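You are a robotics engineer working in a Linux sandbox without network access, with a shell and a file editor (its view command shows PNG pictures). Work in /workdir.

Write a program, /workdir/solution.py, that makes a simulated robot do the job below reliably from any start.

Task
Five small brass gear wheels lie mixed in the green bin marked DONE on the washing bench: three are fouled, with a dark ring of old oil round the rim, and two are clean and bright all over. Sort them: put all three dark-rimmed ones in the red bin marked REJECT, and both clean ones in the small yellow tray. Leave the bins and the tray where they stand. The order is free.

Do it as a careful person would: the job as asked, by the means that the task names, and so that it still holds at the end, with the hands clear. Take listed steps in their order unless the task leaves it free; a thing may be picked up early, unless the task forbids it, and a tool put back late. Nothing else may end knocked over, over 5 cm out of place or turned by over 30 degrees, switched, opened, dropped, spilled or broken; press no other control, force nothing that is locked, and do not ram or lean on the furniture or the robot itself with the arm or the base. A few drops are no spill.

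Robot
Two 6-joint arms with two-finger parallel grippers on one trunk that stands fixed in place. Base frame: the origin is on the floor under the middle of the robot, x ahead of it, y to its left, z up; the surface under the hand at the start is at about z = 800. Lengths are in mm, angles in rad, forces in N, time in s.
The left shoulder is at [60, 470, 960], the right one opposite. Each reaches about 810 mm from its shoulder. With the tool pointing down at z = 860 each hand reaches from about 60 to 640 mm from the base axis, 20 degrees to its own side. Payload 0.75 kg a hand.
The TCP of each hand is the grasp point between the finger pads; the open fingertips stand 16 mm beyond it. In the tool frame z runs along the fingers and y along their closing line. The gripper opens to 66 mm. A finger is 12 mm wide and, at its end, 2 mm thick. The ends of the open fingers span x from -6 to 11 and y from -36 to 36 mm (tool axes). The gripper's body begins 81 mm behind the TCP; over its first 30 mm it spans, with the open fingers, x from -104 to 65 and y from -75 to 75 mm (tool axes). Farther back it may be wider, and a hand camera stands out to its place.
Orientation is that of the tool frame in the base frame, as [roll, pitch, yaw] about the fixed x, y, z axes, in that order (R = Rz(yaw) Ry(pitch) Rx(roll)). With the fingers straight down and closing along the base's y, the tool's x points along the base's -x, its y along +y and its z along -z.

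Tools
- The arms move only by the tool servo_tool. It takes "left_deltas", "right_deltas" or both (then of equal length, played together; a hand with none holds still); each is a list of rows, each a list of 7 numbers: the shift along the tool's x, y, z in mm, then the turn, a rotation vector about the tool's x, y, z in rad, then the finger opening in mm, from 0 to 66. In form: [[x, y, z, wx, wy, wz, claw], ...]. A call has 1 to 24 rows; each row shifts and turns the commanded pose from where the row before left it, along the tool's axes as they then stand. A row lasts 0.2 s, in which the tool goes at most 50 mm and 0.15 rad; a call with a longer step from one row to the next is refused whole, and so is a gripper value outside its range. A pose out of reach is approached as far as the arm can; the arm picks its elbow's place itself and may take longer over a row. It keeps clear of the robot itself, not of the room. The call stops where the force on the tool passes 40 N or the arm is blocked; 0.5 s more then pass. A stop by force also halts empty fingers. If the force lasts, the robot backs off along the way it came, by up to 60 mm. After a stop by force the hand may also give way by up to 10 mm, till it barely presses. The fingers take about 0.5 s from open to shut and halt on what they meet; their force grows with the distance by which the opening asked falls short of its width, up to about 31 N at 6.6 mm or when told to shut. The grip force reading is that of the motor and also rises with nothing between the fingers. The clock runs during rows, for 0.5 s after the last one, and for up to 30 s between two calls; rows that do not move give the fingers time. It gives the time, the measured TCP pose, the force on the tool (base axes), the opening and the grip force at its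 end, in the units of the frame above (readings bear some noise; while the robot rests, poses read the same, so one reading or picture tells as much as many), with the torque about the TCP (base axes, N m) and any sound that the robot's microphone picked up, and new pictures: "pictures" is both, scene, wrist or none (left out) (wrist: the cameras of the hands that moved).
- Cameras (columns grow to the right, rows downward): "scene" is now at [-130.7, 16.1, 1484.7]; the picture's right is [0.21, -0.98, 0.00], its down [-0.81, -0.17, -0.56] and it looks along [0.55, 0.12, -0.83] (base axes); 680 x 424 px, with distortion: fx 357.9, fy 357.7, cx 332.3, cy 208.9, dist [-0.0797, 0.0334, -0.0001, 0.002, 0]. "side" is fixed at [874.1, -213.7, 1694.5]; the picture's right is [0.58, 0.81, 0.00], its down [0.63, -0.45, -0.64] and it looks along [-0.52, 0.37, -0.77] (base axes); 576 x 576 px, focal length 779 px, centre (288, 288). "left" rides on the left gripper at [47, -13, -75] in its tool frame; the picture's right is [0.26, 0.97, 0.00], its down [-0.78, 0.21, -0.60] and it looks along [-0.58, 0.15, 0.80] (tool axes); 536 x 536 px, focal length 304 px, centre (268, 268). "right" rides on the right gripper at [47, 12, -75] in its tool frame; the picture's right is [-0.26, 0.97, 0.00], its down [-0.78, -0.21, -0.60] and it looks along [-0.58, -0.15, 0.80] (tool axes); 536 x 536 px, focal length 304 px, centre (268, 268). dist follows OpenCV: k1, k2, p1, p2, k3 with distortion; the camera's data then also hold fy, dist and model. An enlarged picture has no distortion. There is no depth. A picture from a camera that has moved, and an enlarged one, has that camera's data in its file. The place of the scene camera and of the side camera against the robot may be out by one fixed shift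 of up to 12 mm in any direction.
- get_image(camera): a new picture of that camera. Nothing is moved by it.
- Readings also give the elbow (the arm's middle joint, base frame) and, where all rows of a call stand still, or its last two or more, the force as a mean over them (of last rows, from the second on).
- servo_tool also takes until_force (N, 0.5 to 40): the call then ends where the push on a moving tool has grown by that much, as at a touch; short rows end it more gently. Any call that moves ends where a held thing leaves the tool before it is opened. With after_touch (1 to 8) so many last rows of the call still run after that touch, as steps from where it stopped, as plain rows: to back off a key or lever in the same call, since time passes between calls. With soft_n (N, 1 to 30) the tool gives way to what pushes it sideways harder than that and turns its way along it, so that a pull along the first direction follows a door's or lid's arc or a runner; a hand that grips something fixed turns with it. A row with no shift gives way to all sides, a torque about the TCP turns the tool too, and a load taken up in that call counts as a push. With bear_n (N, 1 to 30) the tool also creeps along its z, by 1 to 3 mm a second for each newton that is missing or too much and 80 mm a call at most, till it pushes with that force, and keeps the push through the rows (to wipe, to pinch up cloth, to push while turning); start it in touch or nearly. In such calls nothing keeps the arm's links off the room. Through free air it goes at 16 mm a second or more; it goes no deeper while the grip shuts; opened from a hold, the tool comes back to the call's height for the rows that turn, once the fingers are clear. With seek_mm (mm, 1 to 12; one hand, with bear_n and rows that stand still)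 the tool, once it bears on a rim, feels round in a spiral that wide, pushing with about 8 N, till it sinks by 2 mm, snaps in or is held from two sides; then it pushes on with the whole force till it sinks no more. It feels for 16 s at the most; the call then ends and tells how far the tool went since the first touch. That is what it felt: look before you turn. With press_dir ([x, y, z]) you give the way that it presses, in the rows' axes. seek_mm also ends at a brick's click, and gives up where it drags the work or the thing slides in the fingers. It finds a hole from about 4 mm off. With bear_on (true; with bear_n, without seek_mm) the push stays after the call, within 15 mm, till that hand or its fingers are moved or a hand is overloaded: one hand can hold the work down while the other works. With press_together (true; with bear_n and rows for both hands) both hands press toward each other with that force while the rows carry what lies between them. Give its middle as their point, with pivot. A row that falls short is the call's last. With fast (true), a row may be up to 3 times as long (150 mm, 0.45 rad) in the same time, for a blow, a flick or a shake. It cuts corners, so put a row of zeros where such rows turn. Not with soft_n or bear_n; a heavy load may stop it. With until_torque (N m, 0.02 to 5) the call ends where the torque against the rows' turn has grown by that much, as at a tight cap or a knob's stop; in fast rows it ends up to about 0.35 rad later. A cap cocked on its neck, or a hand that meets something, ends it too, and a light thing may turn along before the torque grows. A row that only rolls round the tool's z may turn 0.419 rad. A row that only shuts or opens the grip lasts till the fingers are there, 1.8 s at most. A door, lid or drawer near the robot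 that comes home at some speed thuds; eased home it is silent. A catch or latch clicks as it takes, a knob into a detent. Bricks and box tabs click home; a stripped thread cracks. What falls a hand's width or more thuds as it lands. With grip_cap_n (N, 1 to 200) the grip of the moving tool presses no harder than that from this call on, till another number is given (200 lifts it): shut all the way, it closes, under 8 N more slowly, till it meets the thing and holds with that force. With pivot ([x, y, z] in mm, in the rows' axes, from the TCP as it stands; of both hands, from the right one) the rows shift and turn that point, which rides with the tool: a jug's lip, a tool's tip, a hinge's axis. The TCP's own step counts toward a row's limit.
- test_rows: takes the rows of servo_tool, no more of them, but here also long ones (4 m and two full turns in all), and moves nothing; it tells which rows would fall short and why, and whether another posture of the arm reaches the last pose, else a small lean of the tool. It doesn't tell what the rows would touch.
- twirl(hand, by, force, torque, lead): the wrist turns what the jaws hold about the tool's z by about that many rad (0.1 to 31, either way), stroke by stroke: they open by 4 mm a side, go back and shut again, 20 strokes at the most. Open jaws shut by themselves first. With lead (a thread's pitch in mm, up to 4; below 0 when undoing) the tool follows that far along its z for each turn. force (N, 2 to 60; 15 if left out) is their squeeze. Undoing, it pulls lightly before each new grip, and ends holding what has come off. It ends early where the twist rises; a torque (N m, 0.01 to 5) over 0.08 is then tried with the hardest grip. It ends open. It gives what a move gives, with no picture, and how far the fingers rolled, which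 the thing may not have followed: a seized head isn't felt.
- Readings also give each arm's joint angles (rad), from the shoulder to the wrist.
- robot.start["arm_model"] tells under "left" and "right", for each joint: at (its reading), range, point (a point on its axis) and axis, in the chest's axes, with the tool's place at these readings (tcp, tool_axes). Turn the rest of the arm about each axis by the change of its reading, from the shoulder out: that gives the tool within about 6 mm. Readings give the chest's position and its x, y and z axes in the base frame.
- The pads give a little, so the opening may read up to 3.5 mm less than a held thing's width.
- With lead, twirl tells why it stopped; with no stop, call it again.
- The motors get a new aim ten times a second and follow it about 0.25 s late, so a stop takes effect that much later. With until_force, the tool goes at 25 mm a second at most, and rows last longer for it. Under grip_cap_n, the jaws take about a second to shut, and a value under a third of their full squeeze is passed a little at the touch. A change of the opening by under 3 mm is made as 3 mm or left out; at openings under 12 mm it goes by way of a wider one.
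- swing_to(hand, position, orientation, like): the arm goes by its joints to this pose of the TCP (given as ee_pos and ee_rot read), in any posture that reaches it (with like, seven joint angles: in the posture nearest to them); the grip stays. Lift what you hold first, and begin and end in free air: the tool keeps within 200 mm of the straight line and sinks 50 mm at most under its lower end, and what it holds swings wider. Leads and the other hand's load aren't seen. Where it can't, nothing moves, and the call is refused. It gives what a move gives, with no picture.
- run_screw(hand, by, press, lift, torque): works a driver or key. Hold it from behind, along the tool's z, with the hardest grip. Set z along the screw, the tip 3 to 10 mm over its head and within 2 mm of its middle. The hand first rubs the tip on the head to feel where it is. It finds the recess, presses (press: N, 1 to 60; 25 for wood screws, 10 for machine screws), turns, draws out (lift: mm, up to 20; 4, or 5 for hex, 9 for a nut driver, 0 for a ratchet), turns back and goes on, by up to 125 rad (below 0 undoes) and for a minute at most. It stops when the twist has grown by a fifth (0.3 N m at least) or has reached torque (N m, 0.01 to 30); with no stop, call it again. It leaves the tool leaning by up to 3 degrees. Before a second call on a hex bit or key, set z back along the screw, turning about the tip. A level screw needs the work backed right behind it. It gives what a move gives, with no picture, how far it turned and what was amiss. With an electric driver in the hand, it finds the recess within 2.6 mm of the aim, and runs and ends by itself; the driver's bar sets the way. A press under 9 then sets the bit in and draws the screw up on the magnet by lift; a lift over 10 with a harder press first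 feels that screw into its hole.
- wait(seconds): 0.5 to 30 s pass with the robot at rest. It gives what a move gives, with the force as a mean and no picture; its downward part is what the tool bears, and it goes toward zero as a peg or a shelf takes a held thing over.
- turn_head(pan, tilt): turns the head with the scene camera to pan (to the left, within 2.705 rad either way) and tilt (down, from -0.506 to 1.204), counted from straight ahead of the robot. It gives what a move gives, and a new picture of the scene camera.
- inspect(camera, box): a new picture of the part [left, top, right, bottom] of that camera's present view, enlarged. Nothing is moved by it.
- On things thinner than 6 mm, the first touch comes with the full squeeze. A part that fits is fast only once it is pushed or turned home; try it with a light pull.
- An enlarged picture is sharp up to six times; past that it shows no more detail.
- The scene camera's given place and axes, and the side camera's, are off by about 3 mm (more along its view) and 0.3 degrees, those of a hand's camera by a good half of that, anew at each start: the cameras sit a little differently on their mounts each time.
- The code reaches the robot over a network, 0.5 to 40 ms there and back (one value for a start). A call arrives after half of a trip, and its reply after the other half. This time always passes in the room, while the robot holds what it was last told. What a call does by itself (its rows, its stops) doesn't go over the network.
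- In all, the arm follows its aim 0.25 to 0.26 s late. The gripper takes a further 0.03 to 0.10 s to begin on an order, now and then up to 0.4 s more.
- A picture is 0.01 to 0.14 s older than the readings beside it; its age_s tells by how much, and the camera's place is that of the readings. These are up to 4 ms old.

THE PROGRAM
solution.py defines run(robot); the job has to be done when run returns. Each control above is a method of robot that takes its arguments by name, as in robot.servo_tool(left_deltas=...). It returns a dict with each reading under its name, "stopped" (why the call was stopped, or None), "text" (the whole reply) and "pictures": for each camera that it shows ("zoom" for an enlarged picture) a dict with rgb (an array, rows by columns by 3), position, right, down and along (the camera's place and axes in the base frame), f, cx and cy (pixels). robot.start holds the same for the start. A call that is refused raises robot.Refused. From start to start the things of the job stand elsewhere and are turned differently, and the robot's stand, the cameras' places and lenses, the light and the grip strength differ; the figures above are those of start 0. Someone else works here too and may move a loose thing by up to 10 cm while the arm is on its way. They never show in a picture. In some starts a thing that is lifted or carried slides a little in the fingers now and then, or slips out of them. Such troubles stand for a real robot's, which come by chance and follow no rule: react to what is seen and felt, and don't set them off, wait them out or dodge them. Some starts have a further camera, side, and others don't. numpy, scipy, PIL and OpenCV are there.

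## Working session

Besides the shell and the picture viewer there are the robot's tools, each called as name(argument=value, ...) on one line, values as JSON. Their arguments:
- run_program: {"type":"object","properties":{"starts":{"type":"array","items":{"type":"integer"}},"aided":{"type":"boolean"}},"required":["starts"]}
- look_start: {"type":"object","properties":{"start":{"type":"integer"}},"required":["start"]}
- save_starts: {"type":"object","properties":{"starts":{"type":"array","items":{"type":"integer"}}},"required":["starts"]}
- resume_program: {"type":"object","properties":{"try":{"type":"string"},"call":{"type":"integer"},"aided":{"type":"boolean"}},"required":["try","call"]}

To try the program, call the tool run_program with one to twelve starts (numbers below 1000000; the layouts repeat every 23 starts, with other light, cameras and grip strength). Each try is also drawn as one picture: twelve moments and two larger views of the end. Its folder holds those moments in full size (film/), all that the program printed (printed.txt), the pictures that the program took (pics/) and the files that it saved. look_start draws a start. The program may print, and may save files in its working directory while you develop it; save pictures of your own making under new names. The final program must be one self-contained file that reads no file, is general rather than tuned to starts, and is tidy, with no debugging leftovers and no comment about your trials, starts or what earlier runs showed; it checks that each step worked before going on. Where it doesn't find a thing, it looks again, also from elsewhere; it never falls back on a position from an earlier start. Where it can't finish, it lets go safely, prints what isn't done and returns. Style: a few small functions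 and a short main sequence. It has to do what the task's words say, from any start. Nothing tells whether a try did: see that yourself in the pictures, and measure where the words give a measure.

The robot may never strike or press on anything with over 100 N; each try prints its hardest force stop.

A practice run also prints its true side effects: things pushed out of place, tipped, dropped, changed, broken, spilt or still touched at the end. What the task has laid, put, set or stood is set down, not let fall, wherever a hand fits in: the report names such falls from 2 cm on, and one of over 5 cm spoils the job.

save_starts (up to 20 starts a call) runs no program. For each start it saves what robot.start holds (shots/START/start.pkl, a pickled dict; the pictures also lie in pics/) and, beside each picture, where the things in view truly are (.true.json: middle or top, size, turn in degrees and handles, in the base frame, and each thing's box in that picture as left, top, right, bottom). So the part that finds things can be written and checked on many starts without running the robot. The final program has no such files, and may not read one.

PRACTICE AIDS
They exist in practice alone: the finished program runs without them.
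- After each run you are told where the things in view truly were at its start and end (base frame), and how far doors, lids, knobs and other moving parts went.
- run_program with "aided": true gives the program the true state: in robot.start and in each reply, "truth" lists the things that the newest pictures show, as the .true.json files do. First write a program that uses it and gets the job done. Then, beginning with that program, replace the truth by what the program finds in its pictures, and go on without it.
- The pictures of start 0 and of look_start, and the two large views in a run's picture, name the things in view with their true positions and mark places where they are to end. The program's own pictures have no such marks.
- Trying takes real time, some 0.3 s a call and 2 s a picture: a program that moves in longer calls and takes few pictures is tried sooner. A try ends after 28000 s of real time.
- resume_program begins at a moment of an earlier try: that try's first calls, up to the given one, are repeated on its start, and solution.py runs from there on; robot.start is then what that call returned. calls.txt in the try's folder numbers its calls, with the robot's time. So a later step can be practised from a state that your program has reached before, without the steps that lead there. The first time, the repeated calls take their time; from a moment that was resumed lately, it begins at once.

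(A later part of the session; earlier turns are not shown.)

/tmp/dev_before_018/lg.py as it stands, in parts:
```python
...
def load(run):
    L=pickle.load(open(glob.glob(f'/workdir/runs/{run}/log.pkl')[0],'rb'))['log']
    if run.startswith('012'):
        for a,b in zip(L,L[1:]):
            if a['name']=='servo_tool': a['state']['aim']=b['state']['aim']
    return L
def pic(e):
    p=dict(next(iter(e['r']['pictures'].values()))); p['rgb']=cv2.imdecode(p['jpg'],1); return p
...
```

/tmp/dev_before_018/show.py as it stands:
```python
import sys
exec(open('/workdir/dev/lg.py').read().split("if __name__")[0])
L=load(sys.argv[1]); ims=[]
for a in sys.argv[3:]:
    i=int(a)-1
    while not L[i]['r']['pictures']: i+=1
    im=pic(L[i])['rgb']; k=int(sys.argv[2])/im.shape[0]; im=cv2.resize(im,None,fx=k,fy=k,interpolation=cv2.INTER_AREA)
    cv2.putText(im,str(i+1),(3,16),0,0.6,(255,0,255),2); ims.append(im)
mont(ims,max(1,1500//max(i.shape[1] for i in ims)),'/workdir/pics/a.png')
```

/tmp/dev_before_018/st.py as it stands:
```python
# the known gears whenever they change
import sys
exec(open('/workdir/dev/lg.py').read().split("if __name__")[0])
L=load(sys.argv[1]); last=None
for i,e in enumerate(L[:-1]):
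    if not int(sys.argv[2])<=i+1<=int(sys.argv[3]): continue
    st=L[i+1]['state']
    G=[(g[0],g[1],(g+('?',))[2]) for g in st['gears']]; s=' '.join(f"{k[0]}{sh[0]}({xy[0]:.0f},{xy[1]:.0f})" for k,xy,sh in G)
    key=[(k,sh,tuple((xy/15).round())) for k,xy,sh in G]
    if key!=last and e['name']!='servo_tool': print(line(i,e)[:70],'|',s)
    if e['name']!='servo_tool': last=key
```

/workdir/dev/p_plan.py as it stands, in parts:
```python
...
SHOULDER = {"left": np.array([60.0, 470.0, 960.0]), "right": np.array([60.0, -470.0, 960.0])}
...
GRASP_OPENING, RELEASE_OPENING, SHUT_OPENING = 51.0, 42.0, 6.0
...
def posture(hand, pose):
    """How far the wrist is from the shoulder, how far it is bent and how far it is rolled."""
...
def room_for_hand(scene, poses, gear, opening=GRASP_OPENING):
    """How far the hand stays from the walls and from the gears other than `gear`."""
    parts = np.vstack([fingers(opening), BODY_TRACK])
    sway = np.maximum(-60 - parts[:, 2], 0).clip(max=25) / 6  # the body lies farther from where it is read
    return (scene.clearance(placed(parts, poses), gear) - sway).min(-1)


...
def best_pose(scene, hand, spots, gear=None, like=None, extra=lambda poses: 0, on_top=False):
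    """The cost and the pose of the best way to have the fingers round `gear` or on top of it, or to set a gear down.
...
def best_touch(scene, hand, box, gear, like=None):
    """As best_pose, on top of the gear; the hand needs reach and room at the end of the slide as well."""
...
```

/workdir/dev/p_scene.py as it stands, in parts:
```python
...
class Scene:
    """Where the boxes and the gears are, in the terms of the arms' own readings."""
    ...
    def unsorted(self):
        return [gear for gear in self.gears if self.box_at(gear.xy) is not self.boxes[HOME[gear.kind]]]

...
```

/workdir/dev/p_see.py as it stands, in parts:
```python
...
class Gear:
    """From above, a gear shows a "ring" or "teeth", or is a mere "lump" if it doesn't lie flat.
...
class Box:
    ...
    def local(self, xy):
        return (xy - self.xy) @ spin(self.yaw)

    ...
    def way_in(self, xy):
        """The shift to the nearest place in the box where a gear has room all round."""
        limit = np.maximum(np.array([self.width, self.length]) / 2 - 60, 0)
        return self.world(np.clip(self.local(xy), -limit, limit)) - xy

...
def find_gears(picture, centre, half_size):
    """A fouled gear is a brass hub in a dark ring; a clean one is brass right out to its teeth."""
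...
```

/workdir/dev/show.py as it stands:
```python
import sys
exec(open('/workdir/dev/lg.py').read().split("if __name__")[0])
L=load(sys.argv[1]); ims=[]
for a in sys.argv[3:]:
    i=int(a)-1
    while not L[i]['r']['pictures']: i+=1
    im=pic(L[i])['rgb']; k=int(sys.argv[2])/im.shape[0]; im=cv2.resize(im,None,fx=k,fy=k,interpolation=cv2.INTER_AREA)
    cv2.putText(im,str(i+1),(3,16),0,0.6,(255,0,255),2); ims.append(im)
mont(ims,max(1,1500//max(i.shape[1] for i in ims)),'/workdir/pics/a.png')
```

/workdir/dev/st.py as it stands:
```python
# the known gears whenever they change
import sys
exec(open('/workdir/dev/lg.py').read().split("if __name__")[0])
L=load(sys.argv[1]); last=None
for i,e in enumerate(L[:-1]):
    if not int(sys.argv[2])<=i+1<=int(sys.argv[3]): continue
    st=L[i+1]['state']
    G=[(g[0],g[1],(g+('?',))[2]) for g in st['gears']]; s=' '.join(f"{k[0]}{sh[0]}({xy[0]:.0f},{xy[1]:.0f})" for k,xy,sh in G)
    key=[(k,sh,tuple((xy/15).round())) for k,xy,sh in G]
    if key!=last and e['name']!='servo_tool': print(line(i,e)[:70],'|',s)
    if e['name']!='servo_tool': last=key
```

```bash
cd /workdir; grep -v STOP runs/031_start217/printed.txt | head -48; python3 dev/lg.py 031_start217 318 412 | grep -v "^ " | grep -v "inspect\|turn_head" | cut -c1-150 | head -24
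```

```text
6 left fouled [445.  37.] -> red 
29 right clean [454. -23.] -> yellow 
51 left fouled [506.   1.] -> red 
76 left fouled [547. -21.] -> red 
100 right clean [550.  43.] -> yellow 
Trouble: the right hand missed the gear.
125 right clean [548.  42.] -> yellow 
Trouble: the gear slipped out of the right hand.
142 left clean [555.  53.] -> green [427.   0.]
Trouble: the clean gear has moved.
158 left clean [550. 111.] -> green [440.   0.]
   slide left 158 teeth
Trouble: the left hand was stopped.
167 left clean [566.  92.] -> green [440.  12.]
   slide left 167 teeth
Trouble: the left hand was stopped.
176 left clean [568.  92.] -> green [440.  12.]
Trouble: the left hand was stopped.
189 left clean [568.  92.] -> green [441.  12.]
   slide left 189 teeth
Trouble: the left hand was stopped.
198 left clean [567.  90.] -> green [441.   0.]
   slide left 198 teeth
Trouble: the left hand was stopped.
207 left clean [568.  87.] -> green [441.   0.]
Trouble: the left hand was stopped.
221 left clean [569.  89.] -> green [441.   0.]
   slide left 221 teeth
Trouble: the left hand was stopped.
230 left clean [566.  88.] -> green [429.   0.]
   slide left 230 teeth
Trouble: the left hand was stopped.
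239 left clean [566.  88.] -> green [441.   0.]
Trouble: the left hand was stopped.
255 left clean [567.  86.] -> green [442.   0.]
   slide left 255 teeth
Trouble: the left hand was stopped.
264 left clean [569.  81.] -> green [442.  12.]
   slide left 264 teeth
Trouble: the left hand was stopped.
273 left clean [570.  80.] -> green [442.  12.]
Trouble: the left hand was stopped.
282 left clean [566.  83.] -> green [442.  12.]
   slide left 282 teeth
Trouble: the left hand was stopped.
291 left clean [568.  80.] -> green [442.  12.]
   slide left 291 teeth
Trouble: the left hand was stopped.
319 l approach/hover/travel n16 aim[570.  80. 958.] [ 18. -23.  87.] s511 err[-47.  65.   9.] F[-17.  11.  -4.] 20 w6.3
320 get_image approach/hover/look/look_at_gears/picture
321 l slide_free/slide_free/look_closely n7 aim[570.  80. 854.] [ 18. -23.  88.] s536 err[-4. 23. 44.] F[-2.  1. -1.] 3 w5.9 STOP
322 l park/travel/rise n4 aim[594.  69. 958.] [ 20. -24.  88.] s517 err[-51.  60. -11.] F[ 19. -13.  -1.] 23 w6.3
323 l take_turn/park/travel n16 aim[ 230.  600. 1050.] [0. 0. 0.] s369 err[-1. -1. -6.] F[-2. -3. -9.] 10 w6.3
328 l approach/hover/travel n18 aim[571.  77. 958.] [ 15. -21. 112.] s532 err[-40.  55.   6.] F[-18.  12.  -6.] 23 w51.2
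329 get_image approach/hover/look/look_at_gears/picture
330 l pick_up/look_closely n7 aim[571.  77. 854.] [ 15. -21. 112.] s550 err[-20.  27.  41.] F[ 14. -12.   1.] 19 w51.0 STOP
331 l park/travel/rise n5 aim[570.  76. 958.] [ 15. -21. 111.] s532 err[-35.  53.  -7.] F[ 19. -13.  -0.] 23 w51.2
332 l take_turn/park/travel n18 aim[ 230.  600. 1050.] [0. 0. 0.] s369 err[-2.  2. -4.] F[  0.  -2. -10.] 10 w51.2
337 l approach/hover/travel n16 aim[568.  79. 958.] [ 17. -23.  87.] s512 err[-45.  62.   9.] F[-18.  11.  -4.] 21 w6.5
338 get_image approach/hover/look/look_at_gears/picture
339 l slide_free/slide_free/look_closely n7 aim[568.  79. 854.] [ 17. -23.  87.] s536 err[-7. 23. 45.] F[14. -9.  4.] 17 w6.7 STOP
340 l park/travel/rise n4 aim[588.  68. 958.] [ 19. -24.  87.] s518 err[-48.  59. -10.] F[ 19. -13.  -0.] 23 w6.5
341 l take_turn/park/travel n16 aim[ 230.  600. 1050.] [0. 0. 0.] s369 err[-2. -1. -6.] F[-2. -4. -9.] 10 w6.5
346 l approach/hover/travel n16 aim[571.  77. 958.] [ 19. -23.  89.] s507 err[-51.  62.   3.] F[-15.  11.  -2.] 19 w6.5
347 get_image approach/hover/look/look_at_gears/picture
348 l slide_free/slide_free/look_closely n7 aim[571.  77. 854.] [ 18. -23.  88.] s538 err[-13.  25.  44.] F[12. -8.  1.] 15 w6.5 STOP
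349 l park/travel/rise n4 aim[584.  69. 958.] [ 19. -24.  88.] s515 err[-50.  59. -11.] F[ 19. -12.  -1.] 23 w6.5
350 l take_turn/park/travel n16 aim[ 230.  600. 1050.] [0. 0. 0.] s369 err[-2. -1. -7.] F[ -1.  -1. -10.] 10 w6.5
355 l approach/hover/travel n18 aim[570.  75. 958.] [ 15. -21. 112.] s530 err[-41.  56.   6.] F[-18.  12.  -6.] 23 w51.0
356 get_image approach/hover/look/look_at_gears/picture
357 l pick_up/look_closely n7 aim[570.  75. 854.] [ 14. -21. 112.] s553 err[-5. 20. 37.] F[ 8. -5.  3.] 10 w51.0 STOP
358 l park/travel/rise n5 aim[585.  68. 958.] [ 16. -22. 112.] s538 err[-41.  54. -14.] F[ 22. -13.   1.] 25 w51.0
```

```bash
cd /workdir; python3 dev/lg.py 031_start217 142 162 | grep -v "^ " | grep -v "inspect\|turn_head" | cut -c1-150; python3 dev/st.py 031_start217 158 160 | cut -c1-400; python3 dev/show.py 031_start217 400 154 160 163 320 329 398; cat runs/031_start217/calls.txt | sed -n '161p;321p' | cut -c1-300
```

```text
143 l approach/hover/travel n18 aim[555.  53. 958.] [ 11. -18. 115.] s565 err[-27.  45.  -0.] F[-20.  15.  -5.] 25 w51.0
144 get_image approach/hover/look/look_at_gears/picture
145 l pick_up/look_closely n7 aim[555.  53. 854.] [ 11. -17. 115.] s575 err[-6.  9.  6.] F[-22.  16.   2.] 28 w50.8
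146 get_image pick_up/look_closely/look/look_at_gears/picture
147 l pick_up/lower n1 aim[561.  60. 854.] [ 11. -17. 115.] s576 err[-11.   2.   5.] F[-26.  16.   2.] 31 w50.6
148 l pick_up/lower n4 aim[566.  67. 811.] [ 11. -17. 115.] s580 err[-2. -9. 13.] F[ 5. -9.  7.] 13 w50.6
149 l pick_up/lower n1 aim[564.  68. 804.] [ 11. -17. 115.] s578 err[ -0. -13.  18.] F[ 19. -19.  12.] 29 w50.2
150 get_image pick_up/picture
151 l pick_up/look_closely n4 aim[561.  63. 854.] [ 11. -17. 115.] s574 err[ -9.   8. -23.] F[ 26. -20.  -5.] 33 w51.0
152 get_image pick_up/look_closely/look/look_at_gears/picture
153 l park/travel/rise n7 aim[561.  63. 958.] [ 11. -17. 115.] s565 err[-27.  39. -22.] F[ 9. -7. -4.] 12 w51.0
154 l take_turn/park/travel n18 aim[ 230.  600. 1050.] [0. 0. 0.] s369 err[-2. -3. -7.] F[-2. -1. -9.] 9 w51.0
159 l approach/hover/travel n15 aim[550. 111. 958.] [ 13. -22.  93.] s507 err[-36.  59.   1.] F[-17.   8.  -3.] 19 w5.9
160 get_image approach/hover/look/look_at_gears/picture
161 l slide_free/slide_free/look_closely n7 aim[550. 111. 854.] [ 16. -21.  92.] s512 err[-2. 13. 43.] F[ 1. -1. -0.] 1 w5.9 STOP
162 l park/travel/rise n5 aim[573.  93. 958.] [ 18. -24.  93.] s500 err[-45.  59. -12.] F[ 19. -11.  -1.] 22 w5.9
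158 inspect take_stock/survey/zoom_on | fr(429,236) ct(471,-257) fr(491,227) fr(384,236) ct(550,111)
161 266.6 s servo_tool
321 637.9 s servo_tool
```

View /workdir/pics/a.png

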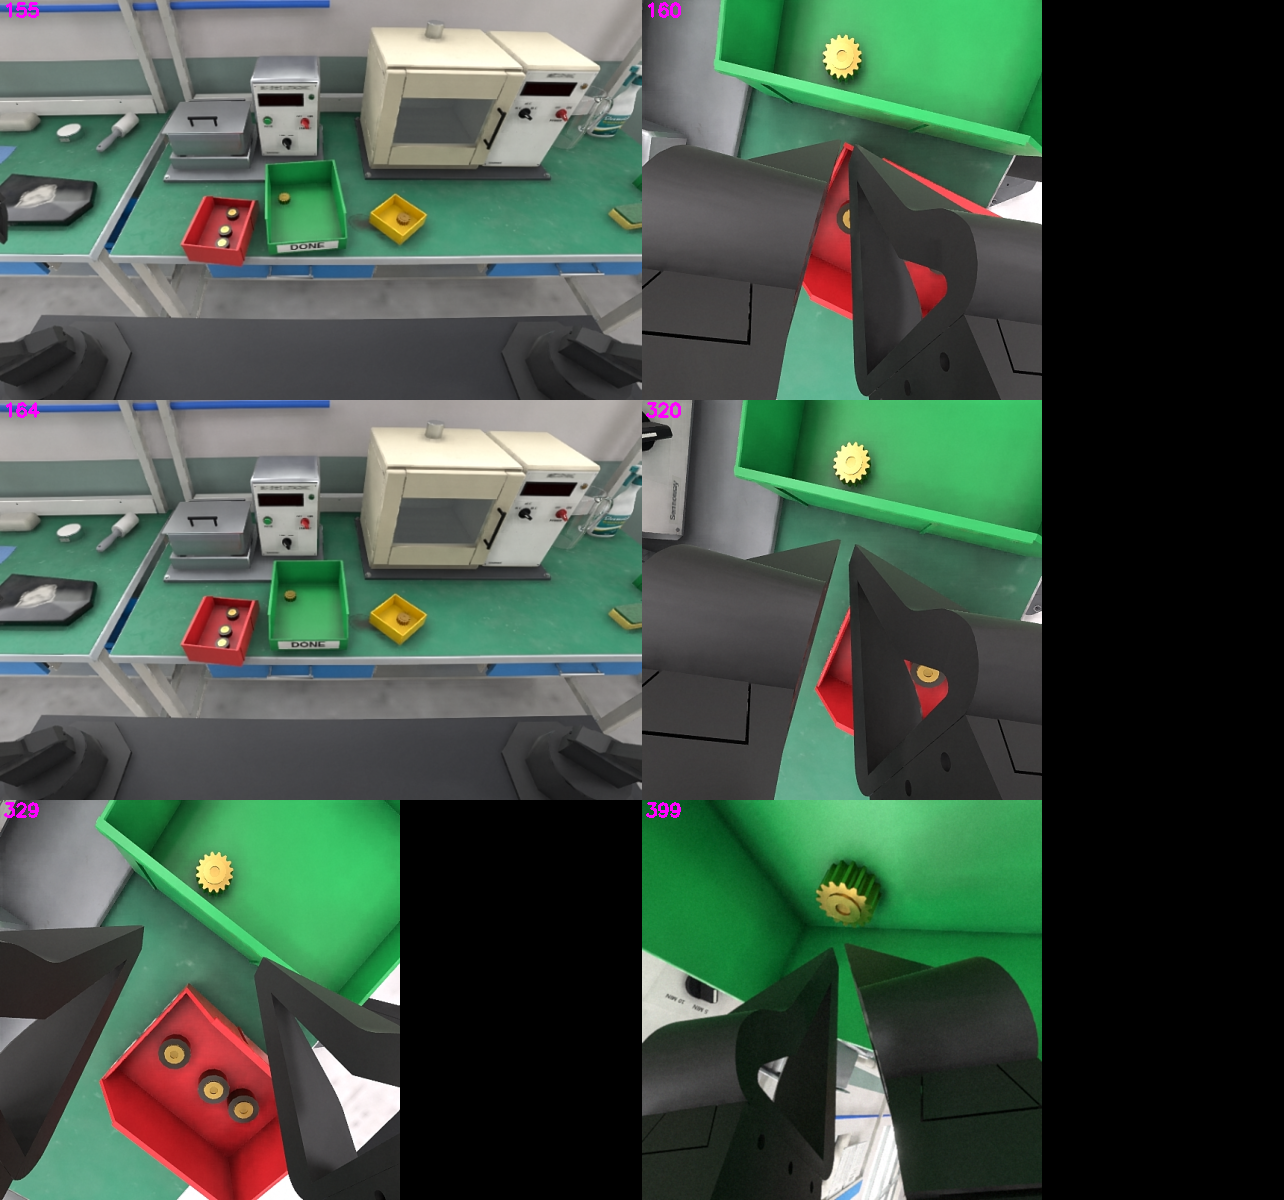

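View /workdir/runs/031_start217/film.png

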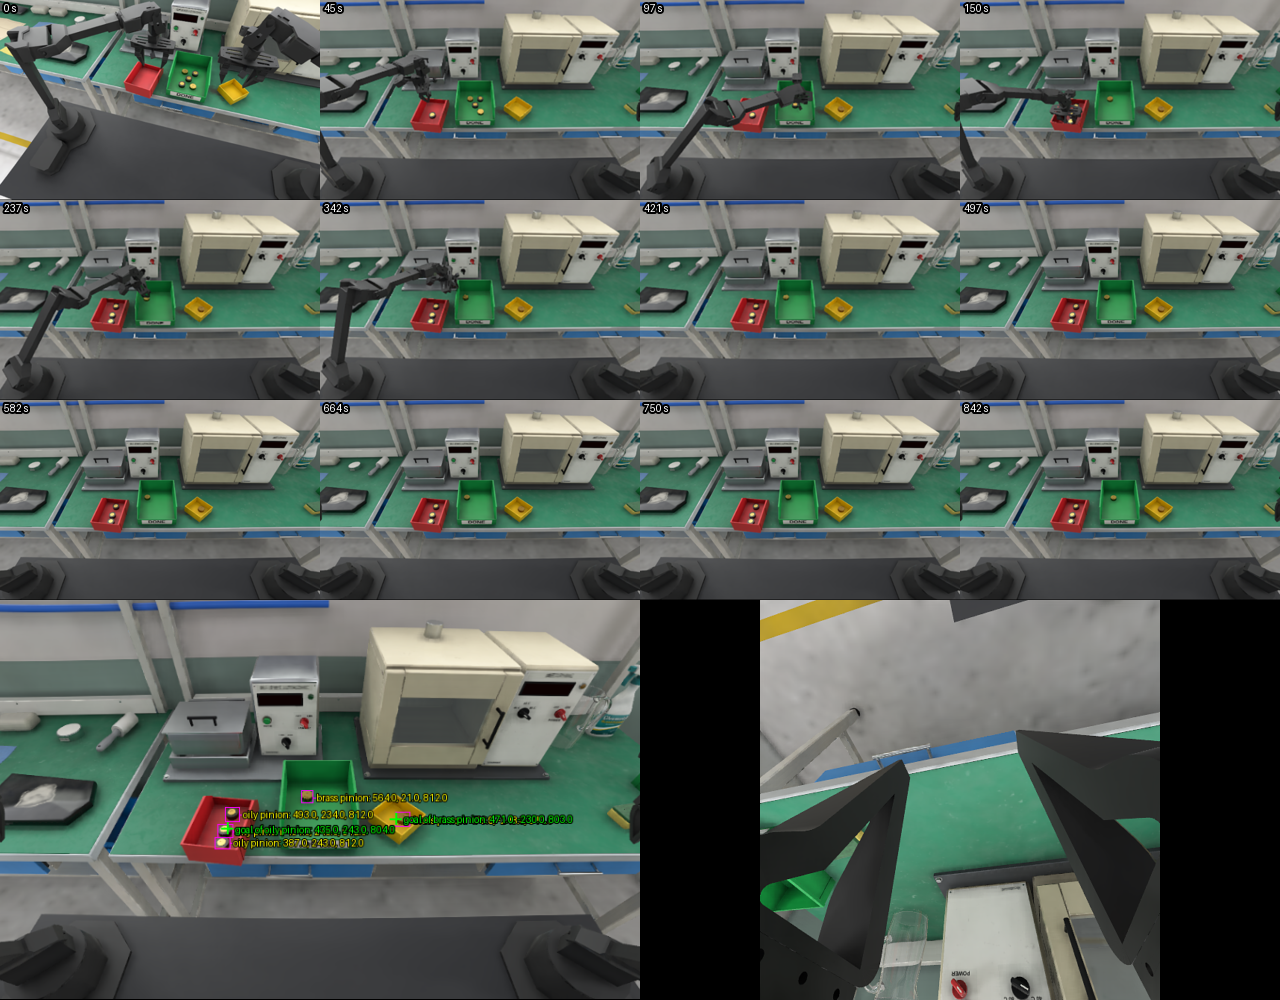

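```bash
cd /workdir; python3 - <<'E'
exec(open('/workdir/dev/lg.py').read().split("if __name__")[0])
L=load('031_start217'); last=None
for i,e in enumerate(L):
    s=e['state']
    if not s or s['boxes']['green'] is None: continue
    v=np.array(s['boxes']['green']); g=[xy for k,xy,sh in s['gears'] if k=='clean' and xy[1]>-100]
    cur=np.r_[v[:2],np.degrees(v[2]),s['offset'],g[0] if g else (0,0)]
    if i>98 and i<260 and (last is None or np.abs(cur-last).max()>2.5): print(i+1,cur.round(),'/'.join(e['where'][-4:-1])); last=cur
E
```

```text
100 [500.   4. 270.   8.  -2. 550.  43.] put_down/look/look_at_box
106 [499.   3. 270.   7.  -3. 550.  29.] pick_up/lower/move
111 [499.   3. 270.   7.  -3. 544.  23.] pick_up/look_closely/move
123 [496.   2. 270.   7.  -4. 540.  23.] run/take_stock/survey
126 [496.   2. 270.   7.  -4. 548.  42.] hover/travel/move
130 [496.   1. 270.   7.  -5. 549.  37.] pick_up/lower/move
136 [496.   1. 270.   7.  -5.   0.   0.] travel/rise/move
143 [496.   1. 270.   7.  -5. 555.  53.] hover/travel/move
147 [497.   2. 270.   8.  -5. 562.  58.] pick_up/lower/move
151 [497.   2. 270.   8.  -5. 561.  63.] pick_up/look_closely/move
153 [497.   2. 270.   8.  -5. 559.  86.] travel/rise/move
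156 [496.  22. 275.   8.  -5. 550. 111.] run/take_stock/survey
165 [504.   8. 270.   8.  -5. 566.  92.] run/take_stock/survey
196 [505.   5. 270.   9.  -4. 567.  90.] run/take_stock/survey
205 [506.   3. 270.   9.  -4. 568.  87.] run/take_stock/survey
```

```bash
cd /workdir; python3 - <<'E'
exec(open('/workdir/dev/lg.py').read().split("if __name__")[0])
L=load('031_start217'); last=None
for i,e in enumerate(L):
    s=e['state']
    if not s or s['boxes']['green'] is None: continue
    v=np.array(s['boxes']['green']); g=[xy for k,xy,sh in s['gears'] if k=='clean' and xy[1]>-100]
    cur=np.r_[v[:2],np.degrees(v[2]),s['offset'],g[0] if g else (0,0)]
    if i>=260 and (last is None or np.abs(cur-last).max()>3.5): print(i+1,cur.round(),'/'.join(e['where'][-4:-1])); last=cur
E
python3 dev/show.py 031_start217 370 139 156 165 324 146 150 152 389
```

```text
261 [506.   2. 270.  10.  -3. 567.  86.] run/take_stock/survey
262 [507.  -3. 270.  10.  -3. 569.  81.] run/take_stock/survey
280 [505.  -2. 270.  10.  -3. 566.  83.] run/take_stock/survey
298 [507.  -6. 270.  10.  -3. 568.  78.] run/take_stock/survey
361 [508.  -9. 270.  11.  -3. 570.  75.] run/take_stock/survey
379 [506. -20. 270.  11.  -3. 568.  64.] run/take_stock/survey
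395 [507. -20. 270.  11.  -3. 567.  23.] hover/travel/move
397 [507. -20. 270.  11.  -4. 570.  40.] hover/travel/move
400 [507. -21. 270.  11.  -4. 569.  30.] slide_free/lower/move
409 [507. -21. 270.  11.  -4. 587.  39.] slide_free/slide_free/set_opening
411 [507. -21. 270.  11.  -4. 564.   8.] park/travel/move
```

View /workdir/pics/a.png

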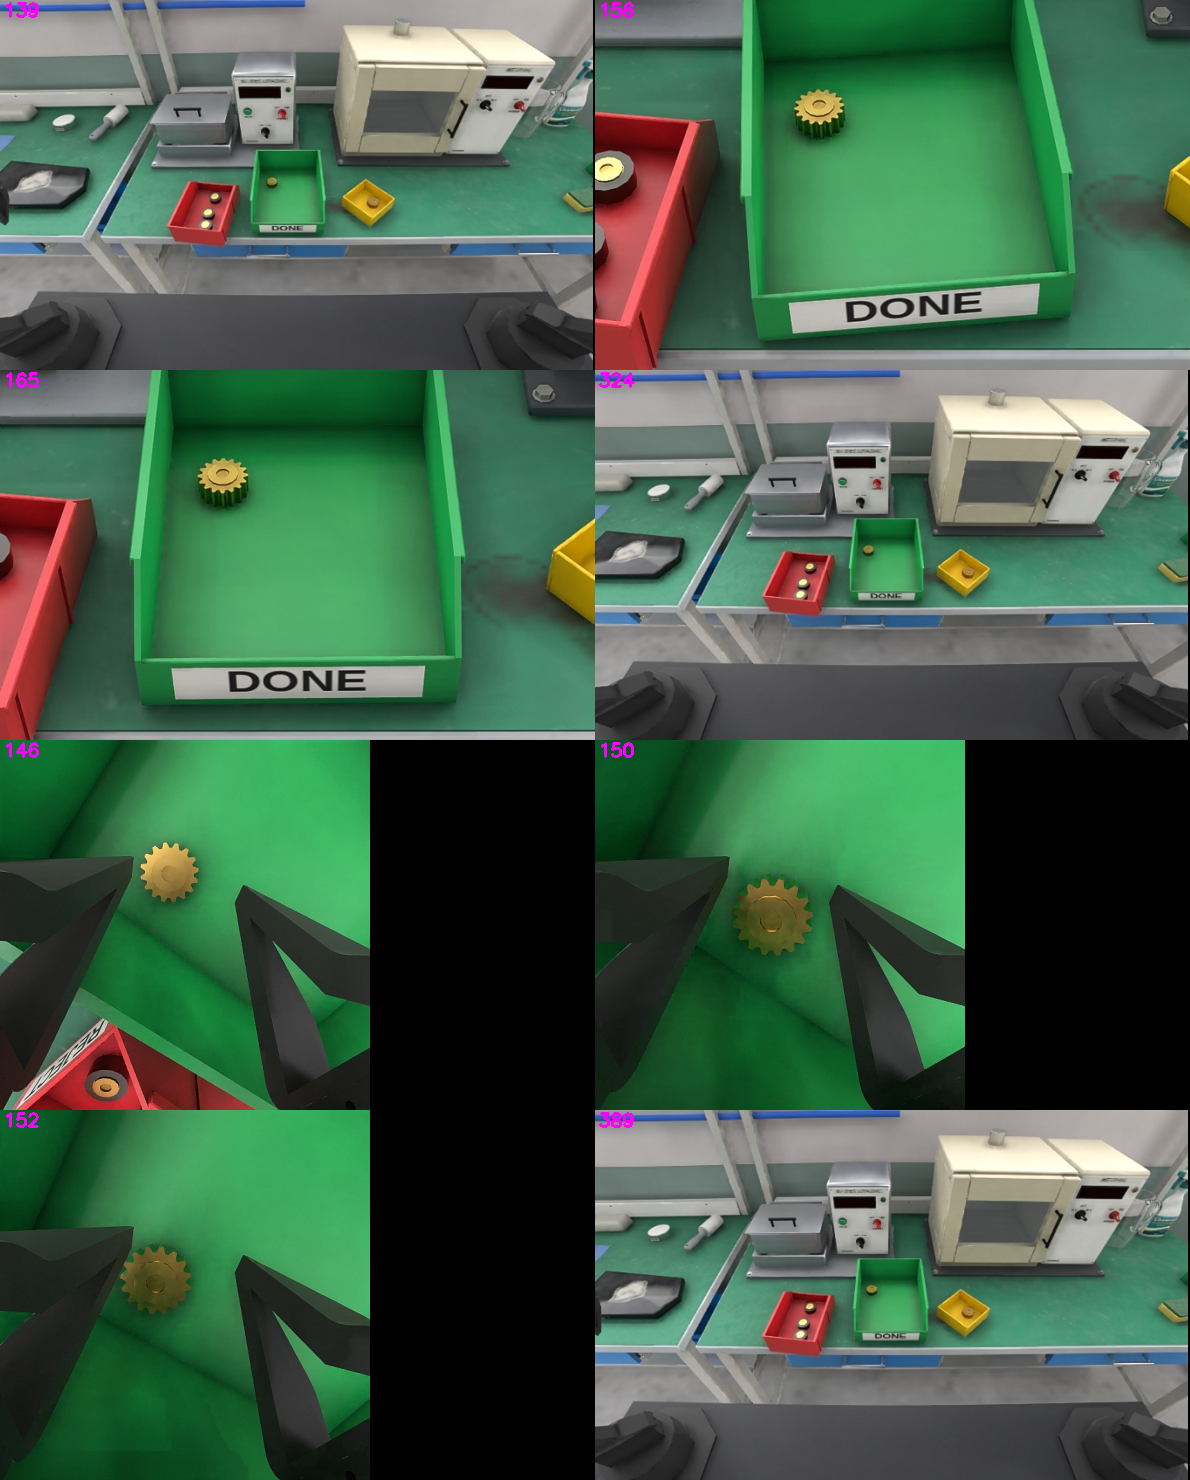

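```bash
cd /workdir; cat > dev/replay.py <<'E'
import sys
exec(open('/workdir/dev/lg.py').read().split("if __name__")[0])
def scene_at(L,i):
    s=L[i-1]['state']; sc=Scene(); sc.back=s['back']; sc.offset=s['offset']
    for n,b in s['boxes'].items(): sc.boxes[n].xy=np.array(b[:2]); sc.boxes[n].yaw=b[2]
    sc.gears=[Gear(k,xy,sh) for k,xy,sh in s['gears']]
    return sc
def show(name,c,p,sc,g,op=GRASP_OPENING,h='left'):
    print(name,h,'%.0f'%c, None if p is None else (p[:3].round(),np.degrees(p[3:]).round(),'room %.1f'%room_for_hand(sc,p,g,op),'stretch %.0f'%posture(h,p)[0]))
E
python3 - <<'E'
exec(open('/workdir/dev/replay.py').read())
L=load('031_start217')
for i in (101,126,143):
    sc=scene_at(L,i); g=sc.unsorted()[0]; box=sc.boxes['green']; print(i,g.xy,box.local(g.xy),box.way_in(g.xy))
    for h in SHOULDER:
        show('grasp',*best_pose(sc,h,[g.xy],g),sc,g,h=h)
        show('touch',*best_touch(sc,h,box,g),sc,g,SHUT_OPENING,h)
        show('there',*best_pose(sc,h,[g.xy+box.way_in(g.xy)],g),sc,g,h=h)
        show('there-50',*best_pose(sc,h,[g.xy+box.way_in(g.xy)-(50,0)],g),sc,g,h=h)
E
python3 dev/lg.py 031_start217 101 137 | grep -v "^ " | grep -v "inspect\|turn_head\|get_image" | cut -c1-150
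```

```text
101 [550.5  42.6] [-38.6  50.5] [0. 0.]
grasp left 51 (array([550.,  43., 820.]), array([  7., -21.,  91.]), 'room 1.8', 'stretch 588')
touch left 10 (array([550.,  43., 828.]), array([ 22., -13.,  91.]), 'room 11.4', 'stretch 564')
there left 51 (array([550.,  43., 820.]), array([  7., -21.,  91.]), 'room 1.8', 'stretch 588')
there-50 left 8 (array([500.,  43., 815.]), array([  5., -12.,  91.]), 'room 10.7', 'stretch 575')
grasp right 18 (array([550.,  43., 816.]), array([25., 25., 47.]), 'room 13.6', 'stretch 588')
touch right 15 (array([550.,  43., 830.]), array([29., 25., 89.]), 'room 16.7', 'stretch 579')
there right 18 (array([550.,  43., 816.]), array([25., 25., 47.]), 'room 13.6', 'stretch 588')
there-50 right 4 (array([500.,  43., 815.]), array([19., 23., 51.]), 'room 19.4', 'stretch 572')
126 [548.2  42.5] [-40.  52.] [ 0. -0.]
grasp left 65 (array([548.,  42., 818.]), array([  6., -20.,  91.]), 'room 0.7', 'stretch 588')
touch left 9 (array([548.,  42., 828.]), array([ 21., -12.,  91.]), 'room 11.7', 'stretch 567')
there left 65 (array([548.,  42., 818.]), array([  6., -20.,  91.]), 'room 0.7', 'stretch 588')
there-50 left 7 (array([498.,  42., 815.]), array([  4., -11.,  90.]), 'room 11.7', 'stretch 576')
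grasp right 16 (array([548.,  42., 816.]), array([26., 24., 45.]), 'room 16.5', 'stretch 588')
touch right 14 (array([548.,  42., 830.]), array([29., 25., 90.]), 'room 17.8', 'stretch 577')
there right 16 (array([548.,  42., 816.]), array([26., 24., 45.]), 'room 16.5', 'stretch 588')
there-50 right 4 (array([498.,  42., 815.]), array([19., 23., 50.]), 'room 22.0', 'stretch 571')
143 [554.8  53. ] [-52.   58.7] [  0. -12.]
grasp left 122 (array([555.,  53., 816.]), array([ 11., -17., 115.]), 'room -2.2', 'stretch 582')
touch left 22 (array([555.,  53., 828.]), array([29., -4., 89.]), 'room 10.8', 'stretch 565')
there left 126 (array([555.,  41., 819.]), array([30.,  1., -9.]), 'room -2.5', 'stretch 585')
there-50 left 8 (array([505.,  41., 816.]), array([  6., -11.,  90.]), 'room 11.7', 'stretch 577')
grasp right inf None
touch right 17 (array([555.,  53., 830.]), array([30., 25., 87.]), 'room 27.2', 'stretch 588')
there right 19 (array([555.,  41., 816.]), array([27., 24., 42.]), 'room 15.3', 'stretch 588')
there-50 right 4 (array([505.,  41., 815.]), array([19., 23., 49.]), 'room 22.0', 'stretch 573')
101 l take_turn/park/travel n11 aim[ 230.  600. 1050.] [0. 0. 0.] s369 err[-3. -3. -6.] F[ -7.  -6. -10.] 13 w65.9
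102 r approach/hover/travel n19 aim[550.  43. 958.] [25. 25. 47.] s521 err[-69. -70.   0.] F[-14. -14.  -1.] 20 w51.0
104 r pick_up/look_closely n7 aim[550.  42. 854.] [25. 25. 49.] s571 err[-15. -13.   0.] F[-21. -22.  -1.] 30 w51.0
106 r pick_up/lower n1 aim[551.  28. 854.] [25. 25. 49.] s562 err[-16. -14. -22.] F[20. 21. -4.] 30 w51.0
107 r pick_up/lower n4 aim[563.  40. 810.] [26. 26. 49.] s590 err[-2.  1.  1.] F[-24. -25.   6.] 35 w51.0
108 r pick_up/lower n1 aim[552.  28. 815.] [25. 25. 49.] s579 err[ 1.  3. -4.] F[23. 25. -0.] 34 w50.8
109 r pick_up/lower n1 aim[549.  26. 820.] [25. 25. 49.] s576 err[-0.  1. -9.] F[22. 24. -1.] 33 w51.0
111 r pick_up/look_closely n3 aim[544.  23. 854.] [25. 25. 49.] s554 err[-16. -17. -22.] F[22. 20. -4.] 30 w51.0
113 r pick_up/lower n3 aim[560.  38. 854.] [25. 25. 49.] s575 err[-16. -14.   1.] F[-23. -21.  -0.] 32 w51.0
114 r pick_up/lower n4 aim[548.  23. 810.] [25. 25. 49.] s573 err[0. 3. 8.] F[4. 6. 6.] 9 w51.0
115 r pick_up/lower n1 aim[546.  20. 809.] [25. 25. 49.] s569 err[1. 4. 3.] F[17. 19.  4.] 26 w50.8
116 r pick_up/lower n1 aim[545.  20. 813.] [25. 25. 49.] s569 err[ 1.  4. -2.] F[21. 23.  1.] 31 w50.8
118 r pick_up/set_opening n3 aim[545.  20. 813.] [25. 25. 49.] s569 err[-3.  6. -3.] F[18. 20.  1.] 27 w6.9
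119 r pick_up/set_opening n3 aim[545.  20. 813.] [25. 25. 49.] s569 err[-1.  6. -2.] F[3. 3. 1.] 4 w50.4
120 r park/travel/rise n9 aim[545.  20. 958.] [25. 25. 49.] s504 err[-64. -65. -16.] F[16. 16. -2.] 22 w50.6
121 r take_turn/park/travel n19 aim[ 230. -600. 1050.] [0. 0. 0.] s369 err[-1.  2. -5.] F[-7.  6. -9.] 13 w50.6
126 r approach/hover/travel n19 aim[548.  42. 958.] [26. 24. 44.] s523 err[-69. -66.   2.] F[-14. -16.  -4.] 21 w50.6
128 r pick_up/look_closely n7 aim[548.  42. 854.] [25. 25. 47.] s571 err[-17. -13.   1.] F[-21. -21.   0.] 30 w50.6
130 r pick_up/lower n1 aim[551.  36. 854.] [25. 25. 47.] s569 err[-15. -11.   1.] F[6. 6. 4.] 10 w50.6
131 r pick_up/lower n4 aim[549.  34. 810.] [25. 25. 47.] s583 err[-2.  2.  4.] F[-10. -10.   4.] 15 w50.6
132 r pick_up/lower n1 aim[551.  36. 811.] [25. 25. 47.] s585 err[-2.  2.  1.] F[-25. -25.   3.] 35 w50.6
133 r pick_up/lower n1 aim[551.  36. 814.] [25. 25. 47.] s585 err[-2.  2. -1.] F[-23. -24.   2.] 33 w50.6
135 r pick_up/set_opening n3 aim[551.  36. 814.] [25. 25. 47.] s585 err[-2.  1. -1.] F[-22. -20.   1.] 30 w30.7
136 r hover/travel/rise n9 aim[551.  36. 958.] [25. 25. 47.] s521 err[ -19.  -16. -123.] F[12. 12.  1.] 18 w5.2 STOP
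137 r park/travel/rise n8 aim[536.  24. 958.] [24. 23. 47.] s515 err[-59. -61. -10.] F[15. 16. -1.] 22 w5.2
```

```bash
cd /workdir; python3 dev/show.py 031_start217 370 103 105 110 112 117 127 129 134; python3 - <<'E'
exec(open('/workdir/dev/lg.py').read().split("if __name__")[0])
L=load('031_start217')
for c in (103,105,110,112,117,127,129,134):
    p=pic(L[c-1]); print(c,p['position'].round(),p.get('age_s'),[(g.kind,g.xy.round(),g.shows,g.close) for g in find_gears(p,np.array([550,35.]),60)])
E
```

```text
103 [ 412.  -83. 1001.] 0.018 [('clean', array([545.,  26.]), 'teeth', np.False_)]
105 [466. -29. 897.] 0.022 [('clean', array([550.,  29.]), 'teeth', np.True_)]
110 [480. -30. 854.] 0.017 [('clean', array([544.,  24.]), 'teeth', np.True_)]
112 [460. -49. 877.] 0.021 [('clean', array([546.,  24.]), 'teeth', np.True_)]
117 [477. -33. 853.] 0.047 [('clean', array([544.,  22.]), 'teeth', np.True_)]
127 [ 407.  -76. 1003.] 0.038 [('clean', array([544.,  33.]), 'teeth', np.False_)]
129 [461. -27. 898.] 0.019 [('clean', array([548.,  37.]), 'teeth', np.True_)]
134 [479. -18. 857.] 0.024 [('clean', array([546.,  35.]), 'teeth', np.True_)]
```

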